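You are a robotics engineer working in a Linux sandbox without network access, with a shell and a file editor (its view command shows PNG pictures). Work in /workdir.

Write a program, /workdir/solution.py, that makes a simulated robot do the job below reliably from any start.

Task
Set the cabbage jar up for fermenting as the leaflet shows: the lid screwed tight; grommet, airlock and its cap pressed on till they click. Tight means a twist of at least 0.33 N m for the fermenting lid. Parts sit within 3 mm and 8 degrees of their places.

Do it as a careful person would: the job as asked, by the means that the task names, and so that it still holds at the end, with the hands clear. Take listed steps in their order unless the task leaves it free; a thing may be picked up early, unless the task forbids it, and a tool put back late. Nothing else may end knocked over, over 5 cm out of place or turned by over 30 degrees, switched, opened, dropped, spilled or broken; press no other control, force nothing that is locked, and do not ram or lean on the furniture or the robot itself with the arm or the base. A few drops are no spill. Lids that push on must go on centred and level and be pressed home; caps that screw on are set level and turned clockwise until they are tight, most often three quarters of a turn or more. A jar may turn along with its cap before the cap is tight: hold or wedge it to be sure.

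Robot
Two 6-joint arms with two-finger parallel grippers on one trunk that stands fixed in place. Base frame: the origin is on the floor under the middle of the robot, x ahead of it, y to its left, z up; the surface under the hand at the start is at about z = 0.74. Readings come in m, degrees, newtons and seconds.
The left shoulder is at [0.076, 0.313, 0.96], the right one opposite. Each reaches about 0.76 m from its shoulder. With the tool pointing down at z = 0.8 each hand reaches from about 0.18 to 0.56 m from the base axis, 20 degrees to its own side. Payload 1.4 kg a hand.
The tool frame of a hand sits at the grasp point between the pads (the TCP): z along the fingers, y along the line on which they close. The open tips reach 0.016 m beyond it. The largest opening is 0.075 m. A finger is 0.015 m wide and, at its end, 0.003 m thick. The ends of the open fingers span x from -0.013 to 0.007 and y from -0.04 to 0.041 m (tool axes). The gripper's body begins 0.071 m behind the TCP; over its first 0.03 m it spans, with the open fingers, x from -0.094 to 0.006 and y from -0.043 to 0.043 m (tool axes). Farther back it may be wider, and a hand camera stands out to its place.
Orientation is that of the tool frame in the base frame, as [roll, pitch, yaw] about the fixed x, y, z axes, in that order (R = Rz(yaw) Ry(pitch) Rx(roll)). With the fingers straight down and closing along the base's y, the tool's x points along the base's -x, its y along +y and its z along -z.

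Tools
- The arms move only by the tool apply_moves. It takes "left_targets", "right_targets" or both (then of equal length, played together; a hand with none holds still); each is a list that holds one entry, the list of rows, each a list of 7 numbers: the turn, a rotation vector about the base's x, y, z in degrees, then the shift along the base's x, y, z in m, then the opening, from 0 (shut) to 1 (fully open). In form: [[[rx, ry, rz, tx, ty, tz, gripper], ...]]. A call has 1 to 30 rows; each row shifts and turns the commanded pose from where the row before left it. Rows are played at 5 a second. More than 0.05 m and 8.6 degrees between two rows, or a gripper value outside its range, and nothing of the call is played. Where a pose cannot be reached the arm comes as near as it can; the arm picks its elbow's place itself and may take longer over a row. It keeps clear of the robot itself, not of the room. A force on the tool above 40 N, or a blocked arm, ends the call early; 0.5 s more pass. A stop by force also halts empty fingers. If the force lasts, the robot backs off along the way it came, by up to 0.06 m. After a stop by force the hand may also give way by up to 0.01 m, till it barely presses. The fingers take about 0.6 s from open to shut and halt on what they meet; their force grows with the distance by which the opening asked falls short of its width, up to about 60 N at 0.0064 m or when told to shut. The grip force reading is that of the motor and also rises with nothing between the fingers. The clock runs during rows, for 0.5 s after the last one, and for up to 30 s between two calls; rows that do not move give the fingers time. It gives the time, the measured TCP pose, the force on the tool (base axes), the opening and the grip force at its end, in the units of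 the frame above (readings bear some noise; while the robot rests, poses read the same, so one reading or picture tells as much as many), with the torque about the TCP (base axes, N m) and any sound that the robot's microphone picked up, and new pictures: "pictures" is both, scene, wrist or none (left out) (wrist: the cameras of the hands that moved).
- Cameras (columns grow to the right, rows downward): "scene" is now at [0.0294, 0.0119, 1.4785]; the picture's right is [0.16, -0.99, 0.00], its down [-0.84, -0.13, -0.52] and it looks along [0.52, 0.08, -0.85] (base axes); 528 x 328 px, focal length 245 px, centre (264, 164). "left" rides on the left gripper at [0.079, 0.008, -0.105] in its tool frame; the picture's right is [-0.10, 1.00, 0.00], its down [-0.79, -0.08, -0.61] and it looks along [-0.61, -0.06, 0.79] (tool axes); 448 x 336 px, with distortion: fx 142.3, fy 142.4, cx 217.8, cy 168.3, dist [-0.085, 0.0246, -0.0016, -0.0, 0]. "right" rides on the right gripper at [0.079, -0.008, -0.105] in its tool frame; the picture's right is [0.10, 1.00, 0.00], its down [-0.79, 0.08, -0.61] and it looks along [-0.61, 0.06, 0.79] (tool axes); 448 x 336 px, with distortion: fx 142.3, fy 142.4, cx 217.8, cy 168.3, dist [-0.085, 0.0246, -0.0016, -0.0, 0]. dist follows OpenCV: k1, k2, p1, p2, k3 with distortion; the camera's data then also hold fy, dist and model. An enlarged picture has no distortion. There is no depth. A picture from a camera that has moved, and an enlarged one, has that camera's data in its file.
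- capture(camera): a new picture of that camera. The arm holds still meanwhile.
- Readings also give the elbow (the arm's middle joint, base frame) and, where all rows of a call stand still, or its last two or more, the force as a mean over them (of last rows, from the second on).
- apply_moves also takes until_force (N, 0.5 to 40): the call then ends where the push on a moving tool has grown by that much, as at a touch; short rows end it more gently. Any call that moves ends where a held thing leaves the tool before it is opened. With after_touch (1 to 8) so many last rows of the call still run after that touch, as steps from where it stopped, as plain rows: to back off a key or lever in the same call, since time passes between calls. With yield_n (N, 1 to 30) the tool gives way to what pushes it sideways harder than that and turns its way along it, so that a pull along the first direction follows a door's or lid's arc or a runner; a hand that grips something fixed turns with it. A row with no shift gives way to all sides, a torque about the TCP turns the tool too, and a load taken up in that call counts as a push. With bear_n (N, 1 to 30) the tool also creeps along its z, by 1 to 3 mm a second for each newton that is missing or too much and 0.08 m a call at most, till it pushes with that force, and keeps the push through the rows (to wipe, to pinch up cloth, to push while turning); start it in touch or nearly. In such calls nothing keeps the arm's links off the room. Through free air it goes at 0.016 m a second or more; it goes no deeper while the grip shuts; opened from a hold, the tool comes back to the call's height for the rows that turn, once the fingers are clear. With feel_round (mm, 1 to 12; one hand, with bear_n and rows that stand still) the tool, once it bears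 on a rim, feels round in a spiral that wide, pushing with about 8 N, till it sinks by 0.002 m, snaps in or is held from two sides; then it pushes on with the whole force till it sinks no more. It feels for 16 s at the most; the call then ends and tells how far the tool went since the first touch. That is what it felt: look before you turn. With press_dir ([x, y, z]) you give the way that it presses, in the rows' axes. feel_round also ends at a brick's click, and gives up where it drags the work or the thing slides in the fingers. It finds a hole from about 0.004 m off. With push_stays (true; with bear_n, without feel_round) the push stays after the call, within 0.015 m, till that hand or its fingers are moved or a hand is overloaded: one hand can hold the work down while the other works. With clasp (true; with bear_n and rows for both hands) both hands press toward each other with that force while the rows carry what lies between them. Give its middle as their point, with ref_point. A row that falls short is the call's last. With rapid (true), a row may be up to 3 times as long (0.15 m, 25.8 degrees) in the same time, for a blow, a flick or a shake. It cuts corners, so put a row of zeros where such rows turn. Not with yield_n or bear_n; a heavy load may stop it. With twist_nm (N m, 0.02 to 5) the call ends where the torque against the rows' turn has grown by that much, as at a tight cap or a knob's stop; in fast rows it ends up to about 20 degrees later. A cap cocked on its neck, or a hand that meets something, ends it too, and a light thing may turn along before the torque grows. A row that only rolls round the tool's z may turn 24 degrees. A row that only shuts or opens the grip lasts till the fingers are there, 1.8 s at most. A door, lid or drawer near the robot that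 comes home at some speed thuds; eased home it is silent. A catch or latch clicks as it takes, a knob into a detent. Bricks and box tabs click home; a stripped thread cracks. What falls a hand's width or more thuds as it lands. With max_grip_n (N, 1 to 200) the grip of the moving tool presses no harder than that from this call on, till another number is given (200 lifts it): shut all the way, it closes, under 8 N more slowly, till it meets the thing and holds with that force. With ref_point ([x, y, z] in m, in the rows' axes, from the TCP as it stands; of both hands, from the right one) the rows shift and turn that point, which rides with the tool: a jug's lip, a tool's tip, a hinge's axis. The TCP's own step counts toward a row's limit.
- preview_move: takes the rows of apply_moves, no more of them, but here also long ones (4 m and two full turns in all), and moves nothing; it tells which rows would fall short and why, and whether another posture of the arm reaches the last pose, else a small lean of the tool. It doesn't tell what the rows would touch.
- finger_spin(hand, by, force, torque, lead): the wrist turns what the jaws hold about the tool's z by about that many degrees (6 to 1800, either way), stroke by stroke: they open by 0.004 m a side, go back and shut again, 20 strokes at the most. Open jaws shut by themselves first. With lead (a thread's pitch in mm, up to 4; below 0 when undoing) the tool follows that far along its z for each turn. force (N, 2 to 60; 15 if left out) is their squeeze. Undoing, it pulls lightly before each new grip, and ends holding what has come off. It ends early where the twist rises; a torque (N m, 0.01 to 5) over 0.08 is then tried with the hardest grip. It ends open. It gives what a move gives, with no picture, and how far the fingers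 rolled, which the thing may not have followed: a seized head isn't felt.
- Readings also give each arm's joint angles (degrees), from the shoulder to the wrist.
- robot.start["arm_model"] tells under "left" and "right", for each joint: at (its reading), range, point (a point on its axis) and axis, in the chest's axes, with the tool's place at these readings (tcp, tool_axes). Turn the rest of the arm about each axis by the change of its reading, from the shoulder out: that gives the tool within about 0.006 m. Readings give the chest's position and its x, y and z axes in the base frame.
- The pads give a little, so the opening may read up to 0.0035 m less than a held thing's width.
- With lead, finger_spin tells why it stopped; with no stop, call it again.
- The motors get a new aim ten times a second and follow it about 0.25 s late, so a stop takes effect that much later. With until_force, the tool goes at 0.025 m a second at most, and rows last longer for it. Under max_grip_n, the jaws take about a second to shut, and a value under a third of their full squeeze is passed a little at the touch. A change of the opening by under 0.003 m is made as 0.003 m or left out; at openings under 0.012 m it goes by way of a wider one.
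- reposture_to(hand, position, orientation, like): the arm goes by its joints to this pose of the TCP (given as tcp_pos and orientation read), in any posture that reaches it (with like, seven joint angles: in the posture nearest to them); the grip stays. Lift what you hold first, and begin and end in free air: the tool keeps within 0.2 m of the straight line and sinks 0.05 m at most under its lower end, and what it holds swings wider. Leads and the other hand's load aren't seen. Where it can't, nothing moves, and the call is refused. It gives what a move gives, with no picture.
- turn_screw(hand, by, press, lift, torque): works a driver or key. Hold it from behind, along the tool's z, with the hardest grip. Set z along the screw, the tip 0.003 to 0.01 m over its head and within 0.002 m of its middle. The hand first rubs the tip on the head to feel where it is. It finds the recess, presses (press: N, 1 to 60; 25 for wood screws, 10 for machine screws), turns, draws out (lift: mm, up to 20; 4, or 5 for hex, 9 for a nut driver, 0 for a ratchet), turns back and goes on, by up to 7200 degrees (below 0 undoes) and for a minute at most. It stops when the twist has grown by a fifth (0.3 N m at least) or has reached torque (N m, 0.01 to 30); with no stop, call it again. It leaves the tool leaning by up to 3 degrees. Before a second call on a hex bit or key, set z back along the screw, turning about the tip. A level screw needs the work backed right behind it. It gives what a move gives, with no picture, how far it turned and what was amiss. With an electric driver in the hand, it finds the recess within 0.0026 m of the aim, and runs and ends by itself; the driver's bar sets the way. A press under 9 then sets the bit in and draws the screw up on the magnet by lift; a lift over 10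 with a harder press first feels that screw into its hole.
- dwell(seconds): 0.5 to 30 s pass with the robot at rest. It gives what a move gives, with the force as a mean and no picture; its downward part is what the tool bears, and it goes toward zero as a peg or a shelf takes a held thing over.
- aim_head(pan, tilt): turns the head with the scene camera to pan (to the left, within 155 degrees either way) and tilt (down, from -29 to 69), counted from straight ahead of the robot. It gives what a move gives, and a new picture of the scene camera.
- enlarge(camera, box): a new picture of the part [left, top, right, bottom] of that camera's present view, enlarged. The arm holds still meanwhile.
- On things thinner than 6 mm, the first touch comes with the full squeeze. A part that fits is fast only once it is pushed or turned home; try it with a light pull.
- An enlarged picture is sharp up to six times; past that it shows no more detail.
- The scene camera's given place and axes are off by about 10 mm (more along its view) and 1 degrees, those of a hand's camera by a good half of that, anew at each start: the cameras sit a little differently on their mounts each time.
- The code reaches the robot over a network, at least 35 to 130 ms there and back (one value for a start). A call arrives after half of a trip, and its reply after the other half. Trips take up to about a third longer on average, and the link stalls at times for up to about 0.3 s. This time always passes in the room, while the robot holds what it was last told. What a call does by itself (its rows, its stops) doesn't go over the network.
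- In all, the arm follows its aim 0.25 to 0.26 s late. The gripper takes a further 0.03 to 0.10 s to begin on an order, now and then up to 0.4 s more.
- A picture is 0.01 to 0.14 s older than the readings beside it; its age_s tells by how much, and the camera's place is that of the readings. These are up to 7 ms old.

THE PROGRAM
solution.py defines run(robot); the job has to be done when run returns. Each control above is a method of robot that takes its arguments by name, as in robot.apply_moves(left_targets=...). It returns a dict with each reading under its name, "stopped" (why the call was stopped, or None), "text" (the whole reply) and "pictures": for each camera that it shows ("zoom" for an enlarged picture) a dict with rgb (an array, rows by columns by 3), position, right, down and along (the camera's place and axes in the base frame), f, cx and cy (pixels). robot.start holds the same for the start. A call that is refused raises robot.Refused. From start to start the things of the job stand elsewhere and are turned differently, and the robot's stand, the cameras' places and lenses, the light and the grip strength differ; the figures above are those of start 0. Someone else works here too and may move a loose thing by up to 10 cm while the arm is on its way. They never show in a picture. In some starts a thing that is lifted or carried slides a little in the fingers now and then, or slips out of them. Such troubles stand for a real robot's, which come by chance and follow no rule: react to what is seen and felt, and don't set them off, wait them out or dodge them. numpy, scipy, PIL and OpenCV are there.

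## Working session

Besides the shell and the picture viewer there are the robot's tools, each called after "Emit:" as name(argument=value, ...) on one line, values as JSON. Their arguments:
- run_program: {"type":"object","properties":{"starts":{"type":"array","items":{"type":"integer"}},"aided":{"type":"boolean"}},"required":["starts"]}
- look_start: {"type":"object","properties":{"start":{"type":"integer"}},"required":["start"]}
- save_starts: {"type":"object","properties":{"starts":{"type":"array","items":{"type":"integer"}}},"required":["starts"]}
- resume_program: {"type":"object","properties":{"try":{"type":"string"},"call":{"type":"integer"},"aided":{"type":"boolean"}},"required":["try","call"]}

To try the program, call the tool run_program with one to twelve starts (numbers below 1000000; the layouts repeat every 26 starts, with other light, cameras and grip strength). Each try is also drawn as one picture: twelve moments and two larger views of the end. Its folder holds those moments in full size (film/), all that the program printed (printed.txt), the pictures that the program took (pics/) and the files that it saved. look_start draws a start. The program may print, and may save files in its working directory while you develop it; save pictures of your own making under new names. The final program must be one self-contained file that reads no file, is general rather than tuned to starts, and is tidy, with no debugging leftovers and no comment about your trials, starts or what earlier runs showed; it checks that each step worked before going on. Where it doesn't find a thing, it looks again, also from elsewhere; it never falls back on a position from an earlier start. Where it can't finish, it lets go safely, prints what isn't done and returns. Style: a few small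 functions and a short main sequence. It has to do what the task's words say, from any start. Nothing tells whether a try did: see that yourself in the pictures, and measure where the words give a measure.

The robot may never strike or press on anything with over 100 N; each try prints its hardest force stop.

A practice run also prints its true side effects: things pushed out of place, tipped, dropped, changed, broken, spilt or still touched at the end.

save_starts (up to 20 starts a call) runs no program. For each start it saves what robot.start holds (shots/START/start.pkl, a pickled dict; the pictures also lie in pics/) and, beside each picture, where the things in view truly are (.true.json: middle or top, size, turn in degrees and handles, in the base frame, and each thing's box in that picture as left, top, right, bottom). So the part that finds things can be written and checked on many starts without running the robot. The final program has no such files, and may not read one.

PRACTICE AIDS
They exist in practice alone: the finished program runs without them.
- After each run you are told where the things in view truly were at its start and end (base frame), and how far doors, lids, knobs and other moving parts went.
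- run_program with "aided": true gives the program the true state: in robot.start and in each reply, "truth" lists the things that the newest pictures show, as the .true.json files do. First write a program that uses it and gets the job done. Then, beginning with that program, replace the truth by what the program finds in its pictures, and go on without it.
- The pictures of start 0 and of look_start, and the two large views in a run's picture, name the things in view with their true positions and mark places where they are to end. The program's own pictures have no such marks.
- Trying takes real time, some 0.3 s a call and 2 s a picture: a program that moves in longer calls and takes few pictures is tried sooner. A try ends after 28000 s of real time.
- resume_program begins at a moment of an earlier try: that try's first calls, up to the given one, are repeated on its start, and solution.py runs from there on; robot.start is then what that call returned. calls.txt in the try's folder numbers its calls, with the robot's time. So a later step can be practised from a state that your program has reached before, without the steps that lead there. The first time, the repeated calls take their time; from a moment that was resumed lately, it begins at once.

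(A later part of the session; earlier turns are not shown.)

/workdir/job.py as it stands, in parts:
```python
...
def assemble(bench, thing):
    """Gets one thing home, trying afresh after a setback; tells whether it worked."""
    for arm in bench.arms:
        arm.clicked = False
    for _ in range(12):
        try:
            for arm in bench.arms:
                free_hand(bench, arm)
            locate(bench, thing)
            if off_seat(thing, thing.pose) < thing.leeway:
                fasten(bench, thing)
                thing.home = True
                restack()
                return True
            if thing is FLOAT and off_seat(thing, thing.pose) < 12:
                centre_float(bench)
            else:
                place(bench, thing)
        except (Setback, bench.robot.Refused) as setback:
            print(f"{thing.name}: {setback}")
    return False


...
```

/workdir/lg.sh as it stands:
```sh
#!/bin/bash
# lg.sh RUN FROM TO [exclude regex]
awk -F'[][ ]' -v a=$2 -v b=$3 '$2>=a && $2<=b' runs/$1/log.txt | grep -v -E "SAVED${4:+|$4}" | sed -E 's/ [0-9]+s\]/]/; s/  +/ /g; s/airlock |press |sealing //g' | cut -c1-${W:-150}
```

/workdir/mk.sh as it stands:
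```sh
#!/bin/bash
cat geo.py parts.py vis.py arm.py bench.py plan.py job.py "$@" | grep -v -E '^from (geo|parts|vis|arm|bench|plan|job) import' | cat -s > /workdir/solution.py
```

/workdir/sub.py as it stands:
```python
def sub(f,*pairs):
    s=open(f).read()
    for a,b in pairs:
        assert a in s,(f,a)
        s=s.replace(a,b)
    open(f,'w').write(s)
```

```bash
cd /workdir && ./lg.sh 028_start0 0 9999 'see .*(lid|body)|see (left|right) float' | head -60
```

```text
[710] see left float q 0.69 step 2.8 err [13.7 -2.9 -2.0] tilt 2.9/0
[710] seated float 3.3 [-3.2 -0.4 41.1] tilt 2.5 TRUE rel [-4.0 1.0] foot 201 tilt 0
[713] see right float q 0.87 step 1.7 err [ 9.8 -1.7 -1.1] tilt 2.4/0
[715] see right float q 0.83 step 0.4 err [10.0 -1.9 -1.3] tilt 2.2/0
[717] push 1 f [1.4, 0.3, 6.7] t [-0.06, 0.05, -0.05] z 252.1 q5 14 gap 0.0
[729] drag [ 3.5 -0.7 0.0] got [ 3.4 -2.0 -0.1] 12 [-3.8, 1.2, 4.8]
[735] see right float q 0.90 step 2.6 err [ 9.5 -1.3 -0.6] tilt 0.6/0
[735] seated float 2.9 [-2.9 -0.0 42.7] tilt 0.6 TRUE rel [-3.0 0.0] foot 201 tilt 0
[737] see right float q 0.89 step 0.6 err [ 8.9 -1.3 -0.4] tilt 0.6/0
[739] see right float q 0.89 step 0.2 err [ 8.7 -1.3 -0.3] tilt 0.8/0
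[741] push 1 f [0.7, -0.1, 6.6] t [-0.07, -0.01, -0.05] z 252.2 q5 -0 gap 0.0
[755] drag [3.5 0.1 0.0] got [ 3.2 -1.2 -0.0] 14 [-4.1, -1.3, 3.5]
[761] see right float q 0.87 step 2.1 err [10.4 -1.8 -0.5] tilt 0.4/0
[761] seated float 2.5 [-2.5 -0.5 42.7] tilt 0.5 TRUE rel [-3.0 0.0] foot 201 tilt 0
[763] see right float q 0.88 step 0.2 err [10.0 -1.5 -0.7] tilt 0.2/0
[765] see right float q 0.89 step 0.4 err [ 9.9 -1.3 -0.8] tilt 0.5/0
[768] push 1 f [1.0, 1.1, 6.0] t [-0.05, 0.03, -0.01] z 251.9 q5 -1 gap 0.0
[779] drag [2.8 0.2 0.0] got [ 2.7 -1.2 -0.3] 11 [-3.7, -0.9, 2.8]
[785] see right float q 0.84 step 1.9 err [10.8 -1.9 -0.5] tilt 0.5/0
[785] seated float 2.4 [-2.3 -0.7 42.7] tilt 0.5 TRUE rel [-3.0 0.0] foot 201 tilt 0
[787] see right float q 0.89 step 0.3 err [10.3 -1.5 -0.7] tilt 0.4/0
[789] see right float q 0.85 step 0.0 err [10.3 -1.5 -0.7] tilt 0.5/0
[793] push 1 f [0.1, 0.6, 4.6] t [-0.02, 0.03, 0.02] z 252.7 q5 -0 gap 0.0
[804] drag [2.5 0.4 0.0] got [ 2.5 -0.9 -0.5] 11 [-4.5, -1.9, 3.5]
[810] see right float q 0.92 step 2.1 err [ 9.8 -0.9 -0.5] tilt 0.4/0
[810] seated float 2.3 [-2.2 -0.9 42.6] tilt 0.4 TRUE rel [-2.0 -1.0] foot 201 tilt 0
[812] see right float q 0.88 step 0.1 err [ 9.7 -0.9 -0.6] tilt 0.4/0
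[814] see right float q 0.91 step 0.1 err [ 9.7 -0.8 -0.7] tilt 0.5/0
[818] push 1 f [0.6, 1.1, 7.4] t [-0.01, -0.04, 0.03] z 252.9 q5 -1 gap 0.0
[831] drag [2.2 0.8 0.0] got [ 2.3 -0.5 -0.2] 13 [-3.9, -2.9, 3.9]
[837] see right float q 0.85 step 1.8 err [10.2 -0.7 -0.5] tilt 0.2/0
[837] seated float 2.2 [-1.8 -1.2 42.6] tilt 0.3 TRUE rel [-2.0 -1.0] foot 201 tilt 0
[839] see right float q 0.87 step 0.2 err [10.0 -1.3 -0.6] tilt 0.5/0
[841] see right float q 0.85 step 0.1 err [10.0 -1.3 -0.6] tilt 0.6/0
[843] push 1 f [0.4, 0.8, 6.7] t [-0.04, 0.0, -0.03] z 252.9 q5 -1 gap 0.0
[857] drag [2.0 1.2 0.0] got [2.4 0.2 0.0] 14 [-4.1, -4.6, 3.5]
[863] see right float q 0.85 step 1.4 err [ 9.9 -0.9 -0.4] tilt 0.2/0
[863] seated float 1.8 [-1.4 -1.2 42.7] tilt 0.2 TRUE rel [-1.0 -1.0] foot 201 tilt 0
[875] see right cap q 0.84 step 14.8 err [10.2 -2.8 -0.7] tilt 1.4/0
[875] route cap right tilt 16 q [33.9 48.7 84.4 32.2 95.2 22.7] spare None 0.5s
[877] see right cap q 0.88 step 0.5 err [10.0 -2.8 -0.3] tilt 0.8/0
[879] see right cap q 0.88 step 0.1 err [10.1 -2.8 -0.4] tilt 0.6/0
[881] grasp right cap gap 40.2
[883] sight cap q 0.90 0.90 moved [-0.4 -0.0 0.2] 1.9 deg tilt 1.1
[885] sight cap q 0.90 0.91 0.55 0.80 moved [ 0.1 0.1 -0.1] 0.2 deg tilt 0.9 off [ 1.1 0.5 111.1] TRUE rel [1.0 1.0] foot 269 tilt 1
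[891] sight cap q 0.84 0.84 0.57 0.78 moved [ 0.1 -0.0 -0.2] 0.2 deg tilt 0.5 off [-1.6 0.4 96.8] TRUE rel [-2.0 1.0] foot 255 tilt 2
[898] settle unconverged [1.5 0.9 1.9] [ 0.4 -0.2 0.1]
[899] sight cap q 0.91 0.92 0.57 0.78 moved [-0.1 0.0 0.1] 0.1 deg tilt 0.3 off [-1.1 -0.7 86.5] TRUE rel [-1.0 0.0] foot 245 tilt 1
[905] settle unconverged [0.3 0.1 0.5] [-0.1 -0.1 -0.1]
[907] push 0 f [0.8, 1.7, 2.5] t [-0.07, 0.01, -0.02] z 251.1 q5 -1 gap 40.2
[907] let go cap [-0.3 -0.0 73.8] TRUE rel [0.0 0.0] foot 232 tilt 2
[914] see right cap q 0.85 step 1.2 err [10.2 -2.3 0.1] tilt 0.1/0
[914] seated cap 0.8 [-0.4 -0.8 74.2] tilt 0.2 TRUE rel [0.0 0.0] foot 232 tilt 0
[916] see right cap q 0.90 step 0.3 err [ 9.4 -1.9 -0.3] tilt 0.1/0
[918] see right cap q 0.89 step 0.1 err [ 9.3 -1.8 -0.4] tilt 0.3/0
[922] push 2 f [1.3, 2.3, 4.2] t [-0.06, 0.02, 0.03] z 264.3 q5 -1 gap 14.8
[923] push 11 f [-1.0, -0.4, 12.0] t [-0.07, 0.0, -0.02] z 262.7 q5 -1 gap 14.8
[924] >> apply_moves heard: snap
[924] push 20 f [0.1, -1.3, 16.4] t [-0.06, 0.0, -0.01] z 261.2 q5 -1 gap 14.8
[928] !! real 418 s, 41 views
```

```bash
cd /workdir && python - <<'E'
from sub import sub
sub('job.py',("    for _ in range(12):\n        try:","    for attempt in range(12):\n        try:"),("< thing.leeway:","< thing.leeway + attempt / 16:"))
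E
./mk.sh hooks.py && python -c "import solution"; rm -f log.txt lags.txt
```

```text
(no output)
```

Emit:
run_program(starts=[1,2,3,4], aided=true)

```text
start 1: the program ran to its end; ended at 1016 s after 748 calls; force stops 1, the hardest at 40 N; side effects: none; picture: runs/029_start1/film.png
truly, at the start (base frame, m): cabbage jar middle [0.446, 0.048, 0.811], turned 17.0 degrees; press disc middle [0.39, 0.163, 0.767], turned -76.0 degrees; stoneware weight middle [0.556, 0.151, 0.764], turned -73.0 degrees; sealing ring middle [0.447, 0.26, 0.76], turned -90.0 degrees; airlock float middle [0.404, -0.1, 0.766], turned 53.0 degrees; fermenting lid middle [0.56, 0.309, 0.766], turned -73.0 degrees; rubber grommet middle [0.582, -0.147, 0.759], turned -54.0 degrees; airlock body middle [0.483, -0.216, 0.757], turned -91.0 degrees; airlock cap middle [0.462, -0.155, 0.756], turned -90.0 degrees; airlock board middle [0.502, -0.12, 0.753], turned -90.0 degrees; black hose plug middle [0.438, 0.533, 0.756], turned -37.0 degrees; black hose plug middle [0.438, 0.571, 0.756], turned 36.0 degrees; yellow hose plug middle [0.438, 0.609, 0.756], turned -13.0 degrees; yellow hose plug middle [0.438, 0.647, 0.756], turned 13.0 degrees; black hose middle [0.542, 0.552, 0.753]; green hose plug middle [0.438, -0.413, 0.756], turned 10.0 degrees
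truly, at the end (base frame, m): cabbage jar middle [0.256, -0.015, 0.811], turned 1.0 degrees; press disc middle [0.258, -0.018, 0.86], turned -92.0 degrees; stoneware weight middle [0.258, -0.018, 0.86], turned -109.0 degrees; airlock float middle [0.256, -0.017, 0.959], turned 93.0 degrees; fermenting lid middle [0.256, -0.015, 0.886], turned -15.0 degrees; rubber grommet middle [0.256, -0.015, 0.905], turned -15.0 degrees; airlock body middle [0.256, -0.015, 0.94], turned -48.0 degrees; airlock cap middle [0.256, -0.015, 0.978], turned -64.0 degrees; green hose plug middle [0.438, -0.413, 0.756], turned 10.0 degrees; green hose plug middle [0.438, -0.451, 0.756], turned -15.0 degrees; red hose plug middle [0.438, -0.491, 0.756], turned 5.0 degrees; black hose plug middle [0.438, 0.533, 0.756], turned -37.0 degrees; red hose plug middle [0.438, -0.529, 0.756], turned -19.0 degrees; jar weight board middle [0.502, 0.22, 0.748], turned -90.0 degrees; black hose middle [0.542, 0.552, 0.753]; long hose board middle [0.552, -0.51, 0.744], turned -90.0 degrees
[335] lid: stopped in row 24 (right hand): the force on the tool passed its limit at 40 N (the readings are from after the stop); the commanded pose is now the measured one
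[748] real 1210 s, 178 views

start 2: the program ran to its end; ended at 1352 s after 792 calls; force stops 0; side effects: kraut bung on the floor; picture: runs/029_start2/film.png
truly, at the start (base frame, m): cabbage jar middle [0.511, 0.063, 0.811], turned -17.0 degrees; press disc middle [0.447, 0.175, 0.768], turned -90.0 degrees; stoneware weight middle [0.534, 0.172, 0.764], turned 123.0 degrees; sealing ring middle [0.447, 0.26, 0.76], turned -90.0 degrees; airlock float middle [0.603, -0.031, 0.758], turned -31.0 degrees; fermenting lid middle [0.541, 0.287, 0.766], turned -1.0 degrees; rubber grommet middle [0.386, -0.162, 0.751], turned -112.0 degrees; airlock body middle [0.641, -0.186, 0.757], turned -110.0 degrees; airlock cap middle [0.41, -0.039, 0.753], turned 147.0 degrees; black hose plug middle [0.438, 0.533, 0.756], turned -37.0 degrees; black hose plug middle [0.438, 0.571, 0.756], turned 36.0 degrees; yellow hose plug middle [0.438, 0.609, 0.756], turned -13.0 degrees; yellow hose plug middle [0.438, 0.647, 0.756], turned 13.0 degrees; airlock board middle [0.502, -0.12, 0.753], turned -90.0 degrees; black hose middle [0.542, 0.552, 0.753]; short hose board middle [0.552, 0.59, 0.744], turned -90.0 degrees
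truly, at the end (base frame, m): cabbage jar middle [0.294, 0.028, 0.811], turned -5.0 degrees; press disc middle [0.298, 0.03, 0.86], turned -94.0 degrees; stoneware weight middle [0.297, 0.03, 0.86], turned 121.0 degrees; sealing ring middle [0.294, 0.029, 0.881], turned -90.0 degrees; airlock float middle [0.603, -0.031, 0.758], turned -31.0 degrees; fermenting lid middle [0.294, 0.028, 0.887], turned 27.0 degrees; airlock body middle [0.641, -0.186, 0.757], turned -110.0 degrees; airlock cap middle [0.41, -0.039, 0.753], turned 147.0 degrees; jar weight board middle [0.502, 0.22, 0.748], turned -90.0 degrees; airlock board middle [0.502, -0.12, 0.753], turned -90.0 degrees; fermenting jar leaflet middle [0.732, 0.045, 0.873], turned -90.0 degrees
[394] grommet: the fingers missed the grommet
[438] grommet: the grommet is nowhere to be seen
[480] grommet: the grommet is nowhere to be seen
[521] grommet: the grommet is nowhere to be seen
[562] grommet: the grommet is nowhere to be seen
[603] grommet: the grommet is nowhere to be seen
[648] grommet: the grommet is nowhere to be seen
[689] grommet: the grommet is nowhere to be seen
[733] grommet: the grommet is nowhere to be seen
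[766] grommet: a pose is out of reach
[789] grommet: row 1 steps farther than a row can; nothing moved
[789] Not done: grommet, airlock body, airlock float, airlock cap
[792] Traceback (most recent call last):
  File "solution.py", line 1346, in run
    try:f(Spy(robot))
        ~^^^^^^^^^^^^
  File "solution.py", line 1274, in run
    park(bench, arm)
    ~~~~^^^^^^^^^^^^
  File "solution.py", line 892, in park
    travel(bench, arm, T)
    ~~~~~~^^^^^^^^^^^^^^^
  File "solution.py", line 884, in travel
    arm.follow(paths[best])
    ~~~~~~~~~~^^^^^^^^^^^^^
  File "solution.py", line 1354, in follow
    q0=s.q.copy();_follow(s,path,push,**o)
                  ~~~~~~~^^^^^^^^^^^^^^^^^
  File "solution.py", line 528, in follow
    raise Setback(self.stop)
<run_path>.Setback: stopped in row 7 (left hand): the arm was blocked (forearm on something outside); the commanded pose is now the measured one

[792] real 1601 s, 346 views

start 3: the program ran to its end; ended at 764 s after 460 calls; force stops 0; side effects: none; picture: runs/029_start3/film.png
truly, at the start (base frame, m): cabbage jar middle [0.537, 0.042, 0.811], turned 146.0 degrees; press disc middle [0.414, 0.161, 0.768], turned 23.0 degrees; stoneware weight middle [0.543, 0.205, 0.764], turned -100.0 degrees; sealing ring middle [0.447, 0.26, 0.76], turned -90.0 degrees; airlock float middle [0.437, -0.187, 0.766], turned 28.0 degrees; fermenting lid middle [0.596, 0.316, 0.763], turned -166.0 degrees; rubber grommet middle [0.579, -0.206, 0.752], turned 176.0 degrees; airlock body middle [0.622, -0.074, 0.758], turned 0.0 degrees; airlock cap middle [0.386, -0.08, 0.753], turned -107.0 degrees; black hose plug middle [0.438, 0.533, 0.756], turned -37.0 degrees; black hose plug middle [0.438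, 0.571, 0.756], turned 36.0 degrees; airlock board middle [0.502, -0.12, 0.753], turned -90.0 degrees; yellow hose plug middle [0.438, 0.609, 0.756], turned -13.0 degrees; yellow hose plug middle [0.438, 0.647, 0.756], turned 13.0 degrees; green hose plug middle [0.438, -0.413, 0.756], turned 10.0 degrees; black hose middle [0.542, 0.552, 0.753]
truly, at the end (base frame, m): cabbage jar middle [0.243, -0.019, 0.811], turned 113.0 degrees; press disc middle [0.441, 0.158, 0.768], turned 4.0 degrees; stoneware weight middle [0.543, 0.205, 0.764], turned -100.0 degrees; sealing ring middle [0.447, 0.26, 0.76], turned -90.0 degrees; airlock float middle [0.437, -0.187, 0.766], turned 28.0 degrees; fermenting lid middle [0.597, 0.316, 0.763], turned -166.0 degrees; rubber grommet middle [0.579, -0.206, 0.752], turned 176.0 degrees; airlock body middle [0.622, -0.074, 0.758], turned 0.0 degrees; airlock cap middle [0.386, -0.08, 0.753], turned -107.0 degrees; green hose plug middle [0.438, -0.413, 0.756], turned 10.0 degrees; green hose plug middle [0.438, -0.451, 0.756], turned -15.0 degrees; red hose plug middle [0.438, -0.491, 0.756], turned 5.0 degrees; red hose plug middle [0.438, -0.529, 0.756], turned -19.0 degrees; black hose plug middle [0.438, 0.533, 0.756], turned -37.0 degrees; yellow hose plug middle [0.438, 0.609, 0.756], turned -13.0 degrees; yellow hose plug middle [0.438, 0.647, 0.756], turned 13.0 degrees
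[77] press disc: the jar is not where it was
[108] press disc: the jar is not where it was
[137] press disc: the jar is not where it was
[171] press disc: the jar is not where it was
[203] press disc: the jar is not where it was
[234] press disc: the jar is not where it was
[262] press disc: the jar is not where it was
[295] press disc: the jar is not where it was
[360] press disc: the press disc does not go in
[389] press disc: the jar is not where it was
[423] press disc: the jar is not where it was
[451] press disc: the jar is not where it was
[451] Not done: press disc, weight, sealing ring, lid, grommet, airlock body, airlock float, airlock cap
[460] real 896 s, 155 views

start 4: the program ran to its end; ended at 821 s after 464 calls; force stops 0; side effects: none; picture: runs/029_start4/film.png
truly, at the start (base frame, m): cabbage jar middle [0.444, 0.06, 0.811], turned 99.0 degrees; press disc middle [0.447, 0.175, 0.768], turned -90.0 degrees; stoneware weight middle [0.582, 0.149, 0.764], turned 77.0 degrees; sealing ring middle [0.447, 0.26, 0.76], turned -90.0 degrees; airlock float middle [0.416, -0.142, 0.766], turned -16.0 degrees; fermenting lid middle [0.533, 0.276, 0.766], turned 173.0 degrees; rubber grommet middle [0.439, -0.057, 0.759], turned 170.0 degrees; airlock body middle [0.477, -0.105, 0.766], turned -66.0 degrees; airlock cap middle [0.491, -0.206, 0.753], turned 2.0 degrees; green hose plug middle [0.438, -0.451, 0.756], turned -15.0 degrees; red hose plug middle [0.438, -0.491, 0.756], turned 5.0 degrees; black hose plug middle [0.438, 0.533, 0.756], turned -37.0 degrees; green hose plug middle [0.438, -0.413, 0.756], turned 10.0 degrees; red hose plug middle [0.438, -0.529, 0.756], turned -19.0 degrees; black hose plug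 middle [0.438, 0.571, 0.756], turned 36.0 degrees; yellow hose plug middle [0.438, 0.609, 0.756], turned -13.0 degrees
truly, at the end (base frame, m): cabbage jar middle [0.317, 0.001, 0.787], turned 123.0 degrees; press disc middle [0.417, 0.086, 0.764], turned -81.0 degrees; stoneware weight middle [0.416, 0.087, 0.764], turned 88.0 degrees; sealing ring middle [0.429, 0.086, 0.744], turned -40.0 degrees; airlock float middle [0.416, -0.142, 0.766], turned -16.0 degrees; fermenting lid middle [0.493, -0.021, 0.758], turned -118.0 degrees; rubber grommet middle [0.439, -0.057, 0.759], turned 173.0 degrees; airlock body middle [0.478, -0.108, 0.766], turned -71.0 degrees; airlock cap middle [0.491, -0.206, 0.753], turned 2.0 degrees; green hose plug middle [0.438, -0.413, 0.756], turned 10.0 degrees; green hose plug middle [0.438, -0.451, 0.756], turned -15.0 degrees; red hose plug middle [0.438, -0.491, 0.756], turned 5.0 degrees; red hose plug middle [0.438, -0.529, 0.756], turned -19.0 degrees; long hose board middle [0.552, -0.51, 0.744], turned -90.0 degrees; green hose middle [0.576, -0.431, 0.752]; black hose middle [0.542, 0.552, 0.753]
[278] lid: the lid is not where it was
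[300] lid: the lid is not where it was
[316] lid: the lid is not where it was
[331] lid: the lid is not where it was
[347] lid: the lid is not where it was
[362] lid: a pose is out of reach
[378] lid: the lid is not where it was
[393] lid: a pose is out of reach
[418] lid: the fingers missed the lid
[443] lid: the fingers missed the lid
[460] lid: the lid is not where it was
[460] Not done: lid, grommet, airlock body, airlock float, airlock cap
[464] real 881 s, 166 views
```

```bash
cd /workdir && wc -l *.py && cat job.py
```

```text
   236 arm.py
    67 arm0.py
   195 bench.py
    39 dev.py
    41 dims.py
   143 geo.py
   127 hooks.py
   434 job.py
    28 kin.py
    66 lib.py
    54 parts.py
   113 plan.py
    14 sheet.py
     9 show.py
  1401 solution.py
     2 state.py
     6 sub.py
    17 t1.py
    12 t10.py
    15 t11.py
    26 t12.py
    22 t13.py
    14 t14.py
    13 t15.py
    28 t16.py
    27 t2.py
    19 t3.py
    27 t4.py
    12 t5.py
    20 t6.py
    17 t7.py
    20 t8.py
    19 t9.py
   206 vis.py
   127 vis0.py
  3616 total
from geo import *
from parts import *
from vis import *
from arm import *
from bench import *
from plan import *

# ---------------------------------------------------------------- looking

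def park(bench, arm):
    side = np.sign(arm.pivots[0, 1])
    T = pose((0.25, 0.42 * side, 0.87), UP * 25 * DEG * side) @ DOWN
    if norm(twist(arm.tool(), T)[:3]) > 0.04:
        travel(bench, arm, T)


def reach(bench, arm, T, gap):
    """Brings an open hand to a pose, with the other out of its way."""
    park(bench, bench.arms[arm is bench.arms[0]])
    arm.opening = gap
    travel(bench, arm, T)


def fingertip(view, tip, knuckle):
    """The pixel of a finger's very end, which stands out dark before the table."""
    pixel = view.pixels(tip)
    way, corner = unit(pixel - view.pixels(knuckle)), np.maximum(pixel.astype(int) - 45, 0)
    patch = view.rgb[corner[1]:corner[1] + 90, corner[0]:corner[0] + 90] @ np.float32([1, 0, -0.5])
    patch = cv2.resize(cv2.GaussianBlur(patch, (0, 0), 0.8), None, fx=4, fy=4).clip(0, 255).astype(np.uint8)
    _, labels = cv2.connectedComponents(cv2.threshold(patch, 0, 1, cv2.THRESH_BINARY_INV | cv2.THRESH_OTSU)[1])
    finger = np.argwhere(labels == np.bincount(labels[-1], labels[-1] > 0).argmax())[:, ::-1] / 4 - 0.375 + corner
    return finger[finger @ way > (finger @ way).max() - 3].mean(0) + 1.5 * way


def calibrate(bench, arm):
    """Finds where a hand's camera sits from the fingertips that it sees, and how the table looks to it."""
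    A, b = [], []
    for gap in (0.03, FULL_GAP):
        arm.fingers(gap)
        view = bench.look(arm, arm.tool()[:3, 3], 0.1)
        arm.wood, view.camera = np.median(chroma(view.rgb)[:80], (0, 1))[:2] * 0.89, arm.mount
        for side in (-1, 1):
            tip = np.array([5 * MM, side * (arm.gap / 2 + 1.1 * MM), TIP])
            ray = view.ray(fingertip(view, tip, tip + np.array([0, 2 * side, -10]) * MM))
            A.append(np.eye(3) - np.outer(ray, ray))
            b.append(A[-1] @ (tip - arm.mount[:3, 3]))
    shift, residue = np.linalg.lstsq(np.vstack(A), np.hstack(b), rcond=None)[:2]
    if residue[0] < (2 * MM) ** 2:
        arm.mount = pose(shift) @ arm.mount


def spot_things(bench, eye, points, size):
    """Looks at points of the table for the jar and the loose things; gives those that it finds."""
    views = [bench.look(eye, np.r_[point, BOARD], size) for point in points]
    found = [JAR] if eye is bench.head and bench.find(eye, views, JAR) else []
    for view in views if JAR.pose is not None else []:
        view.hide(view.silhouette(JAR.shape, JAR.pose))
        for thing in THINGS[1:]:
            if thing.base.home:
                view.hide(view.silhouette(thing.shape, seat_pose(thing, thing.seat)))
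    return found + [thing for thing in THINGS[eye is bench.head:] if not thing.home and bench.find(eye, views, thing)]


def survey(bench):
    """Looks over the table with the head's camera."""
    for arm in bench.arms:
        park(bench, arm)
    bench.map_fittings()
    return spot_things(bench, bench.head, [(x, y) for x in (0.5, 0.28) for y in (0.33, 0.06, -0.21)], 0.33)


def look_down(bench, point, axis=UP, distance=0.07):
    """Brings the hand that has the best view along an axis over a point."""
    holds = pose(turn=np.outer(-TILTS[:6], (0, 1, 0))) @ DOWN @ pose(UP * -distance)
    arm, T = best_pose(bench, None, pose(point), holds, FULL_GAP, 0,
                       lambda arm, T: 12 - 12 * abs(unit((T @ arm.mount)[..., :3, 3] - point) @ axis))
    reach(bench, arm, T, FULL_GAP)
    return arm


def scour(bench, thing):
    """Looks over the table for a thing with the hands' cameras."""
    for x, y in ((0.47, 0.27), (0.5, 0.06), (0.47, -0.15), (0.28, -0.2), (0.28, 0.2)):
        arm = look_down(bench, np.array([x, y, BOARD]), distance=0.16)
        if thing in spot_things(bench, arm, np.array([x, y]) + block((-0.07, 0.07), (-0.08, 0.08), 0)[:, :2], 0.2):
            return True


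def inspect(bench, thing):
    """Looks at a thing from close by, and at what it sits on; tells whether it is there."""
    middle = middle_of(thing) + UP * 0.06 * (thing is JAR)
    arm = look_down(bench, middle, thing.pose[:3, 2] if tilt_of(thing.pose) < 30 * DEG else unit(UP + thing.pose[:3, 2] * 0.4))
    view = bench.look(arm, middle, 0.11 + 0.6 * thing.shape.height)
    if not bench.find(arm, [view], thing):
        return False
    if on_jar(thing):
        view.hide(view.silhouette(thing.shape, thing.pose))
        for mark in MARKS[thing]:
            bench.track(arm, view, mark)
    return True


def locate(bench, thing):
    """Finds a thing: where it was put, on the table, on the jar, or else by looking all over."""
    if on_jar(thing) and inspect(bench, thing):
        return
    if on_jar(thing):
        thing.pose = None
    if thing in survey(bench) and inspect(bench, thing):
        return
    if JAR.home:
        bench.believe(thing, seat_pose(thing, thing.rest), spread(4 * MM, 4 * MM, 6 * DEG))
        if inspect(bench, thing):
            return
    thing.pose = None
    if not (scour(bench, thing) and inspect(bench, thing)):
        raise Setback(f"the {thing.name} is nowhere to be seen")


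def watch(bench, arm, thing):
    """Looks at a thing that lies before the fingers."""
    before = thing.pose
    view = bench.look(arm, middle_of(thing) + UP * 0.04 * (thing is JAR), 0.1 + 0.5 * thing.shape.height)
    if not bench.find(arm, [view], thing) or norm(thing.pose[:3, 2] - before[:3, 2]) > 0.3 or norm(twist(before, thing.pose)[:3]) > 0.025:
        raise Setback(f"the {thing.name} is not where it was")


def sight(bench, arm, marks=()):
    """Looks at how a thing sits in the fingers, and at the marks below it; gives the marks that it finds."""
    thing, T = arm.held, arm.held_pose()
    view = bench.look(arm, T[:3, 3] - UP * 0.015 if marks else moved(T, thing.shape.middle[None])[0], 0.14)
    A = lever(T[:3, 3] - arm.tool()[:3, 3]) @ np.kron(np.eye(2), arm.tool()[:3, :3])
    found = max((fit(view, thing, T, A @ np.diag(slide ** 2) @ A.T) for slide in SLIDES), key=lambda found: found.evidence)
    if found.quality < CLEAR_FIT or abs(arm.gap - arm.grip_gap) > 3 * MM:
        raise Setback(f"the {thing.name} has slipped")
    arm.in_hand = inv(arm.tool()) @ found.pose
    view.hide(view.silhouette(thing.shape, found.pose))
    return [mark for mark in marks if bench.track(arm, view, mark)]


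# ---------------------------------------------------------------- picking and placing

LOOSE_FITS = DISC, WEIGHT, FLOAT
SLIDES = np.array([(2, 2, 2, 4, 5, 4), (5, 2, 5, 5, 15, 5)]) * np.repeat([MM, DEG], 3)


def approach(bench, arm, thing, T, gap):
    """Brings the fingers to tool pose T at a thing, homing in on it by sight."""
    def aim():
        return spun_like(thing.pose, start) @ inv(start) @ T

    start = thing.pose
    reach(bench, arm, raised(T, HOVER), max(gap, 0.055))
    watch(bench, arm, thing)
    arm.opening = gap
    arm.line(raised(aim(), 18 * MM))
    watch(bench, arm, thing)
    arm.line(aim(), 0.006)
    arm.settle(aim(), 1 * MM)


def grasp(bench, arm, thing, T):
    approach(bench, arm, thing, T, open_gap(thing))
    arm.fingers(0, thing.grip[3])
    if abs(arm.gap - (thing.grip[1] - 2) * MM) > 4 * MM:
        raise Setback(f"the fingers missed the {thing.name}")
    arm.held, arm.in_hand, arm.grip_gap = thing, inv(arm.tool()) @ thing.pose, arm.gap
    arm.in_hand[1, 3] -= moved(arm.in_hand, UP[None] * thing.grip[0] * MM)[0, 1] + thing.aside * MM


def let_go(bench, arm):
    """Opens the fingers a little and draws them up and away."""
    thing, T = arm.held, arm.held_pose()
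    if thing is JAR:
        bench.stand_jar(T, 5 * MM)
    else:
        bench.believe(thing, T, spread(3 * MM, 3 * MM, 4 * DEG))
    arm.held = None
    arm.reset()
    arm.fingers(min(FULL_GAP, (thing.grip[1] + 7) * MM))
    arm.rise(HOVER)


def holding_at(arm, where):
    """The tool pose that has the held thing at a pose, spun as it is now."""
    return spun_like(where, arm.held_pose()) @ inv(arm.in_hand)


def carry(bench, arm, places, rise):
    """Carries the held thing to rise above the handiest of some poses, and gives that pose."""
    rated = [rate(bench, arm, arm.held, where, inv(arm.in_hand)[None], arm.gap + 6 * MM, rise) for where in places]
    (cost, T), where = min(zip(rated, places), key=lambda pair: pair[0][0].min())
    if cost.min() > HOPELESS:
        raise Setback(f"the {arm.held.name} sits badly in the fingers")
    travel(bench, arm, raised(T[cost.argmin(), 0], rise))
    return where


def set_down(bench, arm, places):
    where = carry(bench, arm, places, 30 * MM)
    arm.line(holding_at(arm, where), 0.006)
    arm.line(holding_at(arm, raised(where, -3 * MM)), push=arm.held.weight + 2, rest=2)
    let_go(bench, arm)


def line_up(bench, arm):
    """Brings the held thing, by sight, to just over its seat."""
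    thing = arm.held
    carry(bench, arm, [seat_pose(thing, thing.release)], (thing.entry - thing.release + 30) * MM)
    bench.loosen(JAR, spread(1.5 * MM, 0, 0))
    for height in (12, 4, 4):
        if not sight(bench, arm, MARKS[thing]) and height == 12:
            raise Setback("the jar is not where it was")
        hold_over_seat(arm, thing.entry + height, 0.5 * MM if height < 10 else 2 * MM)


def height_of(arm):
    """How many mm the foot of the held thing is over that of its base."""
    return (inv(arm.held.base.pose) @ arm.held_pose())[2, 3] / MM


def hold_over_seat(arm, height, tolerance=0.5 * MM):
    T = holding_at(arm, seat_pose(arm.held, height))
    if abs(twist(arm.tool(), T)[2]) > 3 * MM:
        arm.line(T, 0.006)
    arm.settle(T, tolerance, arm.in_hand[:3, 3])


def insert(bench, arm):
    """Starts the held thing into or onto its base, feeling round where it catches on a rim."""
    thing = arm.held
    started = max(thing.release, thing.entry - 10)
    arm.line(holding_at(arm, seat_pose(thing, started)), 0.003, rest=1)
    if height_of(arm) > (thing.entry + started) / 2 + 1:
        arm.bear(4, feel_round=5)
    if thing in LOOSE_FITS:
        hold_over_seat(arm, thing.release + 6, 2 * MM)
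        view = bench.look(arm, arm.held_pose()[:3, 3], 0.16)
        view.hide(view.silhouette(thing.shape, arm.held_pose()))
        for mark in MARKS[thing]:
            bench.track(arm, view, mark)


def put_on_seat(bench, arm):
    thing = arm.held
    if thing in LOOSE_FITS:
        hold_over_seat(arm, thing.release + (0 if thing is FLOAT else 3))
    if thing is not FLOAT:
        arm.line(holding_at(arm, seat_pose(thing, thing.release - 1)), 0.003, push=0.5, rest=1)
    if height_of(arm) > thing.release + 7:
        raise Setback(f"the {thing.name} does not go in")
    let_go(bench, arm)
    bench.believe(thing, seat_pose(thing, thing.rest), spread(3 * MM, 1 * MM, 2 * DEG))


def place(bench, thing):
    """Takes a thing to its seat, or to a spare spot if it has to be taken another way."""
    arm, T, spare = route(bench, thing)
    grasp(bench, arm, thing, T)
    if thing in LOOSE_FITS and off_seat(thing, thing.pose) < 12:
        return put_on_seat(bench, arm)
    arm.rise(HOVER + 15 * MM * on_jar(thing))
    if thing is JAR:
        return set_down(bench, arm, [pose(WORK_SPOT)])
    sight(bench, arm)
    if spare is not None:
        return set_down(bench, arm, [spare])
    line_up(bench, arm)
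    insert(bench, arm)
    put_on_seat(bench, arm)


def hover_over_top(bench, thing, gap):
    """Brings the fingertips of one hand to just over a thing's top."""
    holds = pose(UP * (thing.shape.height + 3 * MM)) @ pose(turn=np.outer(-TILTS[:5], (0, 1, 0))) @ DOWN @ pose(UP * -TIP)
    arm, T = best_pose(bench, None, thing.pose, holds, gap, HOVER, lambda arm, T: TILTS[:5] / (15 * DEG))
    approach(bench, arm, thing, T, gap)
    return arm


def centre_float(bench):
    """Slides the float, which is out of the fingers' grasp in the airlock, to the middle with their tips."""
    arm = hover_over_top(bench, FLOAT, 0)
    T, seat = raised(arm.tool(), -5 * MM), seat_pose(FLOAT, FLOAT.seat)
    arm.line(T, 0.002, push=1, rest=1)
    arm.drag((seat - FLOAT.pose)[:3, 3] * (1, 1, 0))
    arm.reset()
    arm.rise(HOVER)
    bench.believe(FLOAT, seat, spread(3 * MM, 1 * MM, 2 * DEG))


def off_seat(thing, T):
    """How many mm a thing at pose T is from its seat's axis; infinite unless it sits level and at the right height."""
    x, y, z = (inv(seat_pose(thing, 0)) @ T)[:3, 3] / MM
    return np.hypot(x, y) if thing.seat - 8 < z < thing.rest + 4 and tilt_of(T) * thing.shape.radius < 1.7 * MM else np.inf


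# ---------------------------------------------------------------- fastening

TIGHT = 0.65


def grip_lid(bench, roll):
    """Grips the lid hard from straight above, with the wrist rolled about so far."""
    arm, T = best_pose(bench, LID, pose(LID.pose[:3, 3]), grips(LID)[:1], open_gap(LID), HOVER,
                       lambda arm, T: 20 * abs(arm.joints(T)[0][..., 5] - roll))
    grasp(bench, arm, LID, T)
    arm.fingers(0, 60)
    return arm


def turn_lid(arm, start, angles, press, **options):
    """Turns the held lid clockwise through angles, counted from tool pose start, and bears on it."""
    axis = pose((start @ arm.in_hand)[:3, 3])
    path = arm.joints(axis @ pose(turn=np.outer(angles, -UP)) @ inv(axis) @ start, arm.q)[0]
    arm.follow(path, push=press, **options)


def run_down(arm):
    """One stroke of the wrist; tells whether the lid met its stop."""
    turn_lid(arm, arm.tool(), [0], 12, rest=2)
    while arm.q[5] > -75 * DEG:
        try:
            turn_lid(arm, arm.tool(), np.linspace(0, min(60 * DEG, arm.q[5] + 95 * DEG), 13)[1:], 12, twist_nm=0.3)
        except Setback as stop:
            if "torque" in str(stop):
                return True
            raise
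    return False


def tighten(arm):
    """Twists the lid in short steps, pressing the jar onto the table; tells whether it took the twist."""
    start = arm.tool()
    turn_lid(arm, start, [0], 28, rest=2)
    for _ in range(6):
        turn_lid(arm, start, [7 * DEG - twist(start, arm.tool())[5]], 28, rest=2)
        if arm.reply[arm.side + "_wrist_torque"][2] > TIGHT:
            return True
    return False


def screw_down(bench):
    """Screws the lid on, stroke by stroke, till it takes the twist that is asked, with some to spare."""
    at_stop = False
    for _ in range(14):
        arm = grip_lid(bench, (15 if at_stop else 90) * DEG)
        tight, at_stop = (tighten(arm), False) if at_stop else (False, run_down(arm))
        let_go(bench, arm)
        bench.stand_jar(LID.pose, 5 * MM)
        if tight:
            return
    raise Setback("the lid does not get tight")


def press_home(bench, thing):
    """Presses a thing down till it clicks: a solid top with the fingertips, the airlock body in a firm grip."""
    if thing is BODY:
        arm, T = best_pose(bench, BODY, BODY.pose, grips(BODY)[:5], open_gap(BODY), HOVER, lambda arm, T: TILTS[:5] / (15 * DEG))
        grasp(bench, arm, BODY, T)
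        arm.fingers(0, 60)
    else:
        arm = hover_over_top(bench, thing, 15 * MM)
    T = raised(arm.tool(), (thing.seat - thing.rest - 4) * MM)
    for force in range(2, 70, 9):
        if not arm.clicked and arm.reply[arm.side + "_contact_force"][2] < 32:
            arm.line(T, 0.003, push=force, rest=2)
    if arm.held:
        let_go(bench, arm)
    else:
        arm.rise(HOVER)
    if not arm.clicked:
        raise Setback(f"the {thing.name} does not click")


def fasten(bench, thing):
    if thing is LID:
        screw_down(bench)
    elif thing in (GROMMET, BODY, CAP) and not any(arm.clicked for arm in bench.arms):
        press_home(bench, thing)


# ---------------------------------------------------------------- the job

def free_hand(bench, arm):
    """Leaves what a hand holds on its seat or on free table, and lifts the hand clear."""
    thing = arm.held
    if thing and abs(arm.gap - arm.grip_gap) > 6 * MM:
        arm.held = thing.pose = None
    elif thing and off_seat(thing, arm.held_pose()) < 20:
        return let_go(bench, arm)
    elif thing:
        arm.rise(HOVER)
        return set_down(bench, arm, spare_poses(bench, arm, thing) + [thing.pose] * (not on_jar(thing)))
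    arm.fingers(min(FULL_GAP, arm.gap + 8 * MM))
    if bench.crowding(arm.tool(), hand_points(arm.gap), 20 * MM, {}) > 0:
        arm.rise(HOVER)


def assemble(bench, thing):
    """Gets one thing home, trying afresh after a setback; tells whether it worked."""
    for arm in bench.arms:
        arm.clicked = False
    for attempt in range(12):
        try:
            for arm in bench.arms:
                free_hand(bench, arm)
            locate(bench, thing)
            if off_seat(thing, thing.pose) < thing.leeway + attempt / 16:
                fasten(bench, thing)
                thing.home = True
                restack()
                return True
            if thing is FLOAT and off_seat(thing, thing.pose) < 12:
                centre_float(bench)
            else:
                place(bench, thing)
        except (Setback, bench.robot.Refused) as setback:
            print(f"{thing.name}: {setback}")
    return False


def run(robot):
    bench = Bench(robot)
    for arm in bench.arms:
        park(bench, arm)
        calibrate(bench, arm)
    for thing in THINGS:
        if not assemble(bench, thing):
            print("Not done:", ", ".join(thing.name for thing in THINGS if not thing.home))
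            break
    for arm in bench.arms:
        free_hand(bench, arm)
        park(bench, arm)
```

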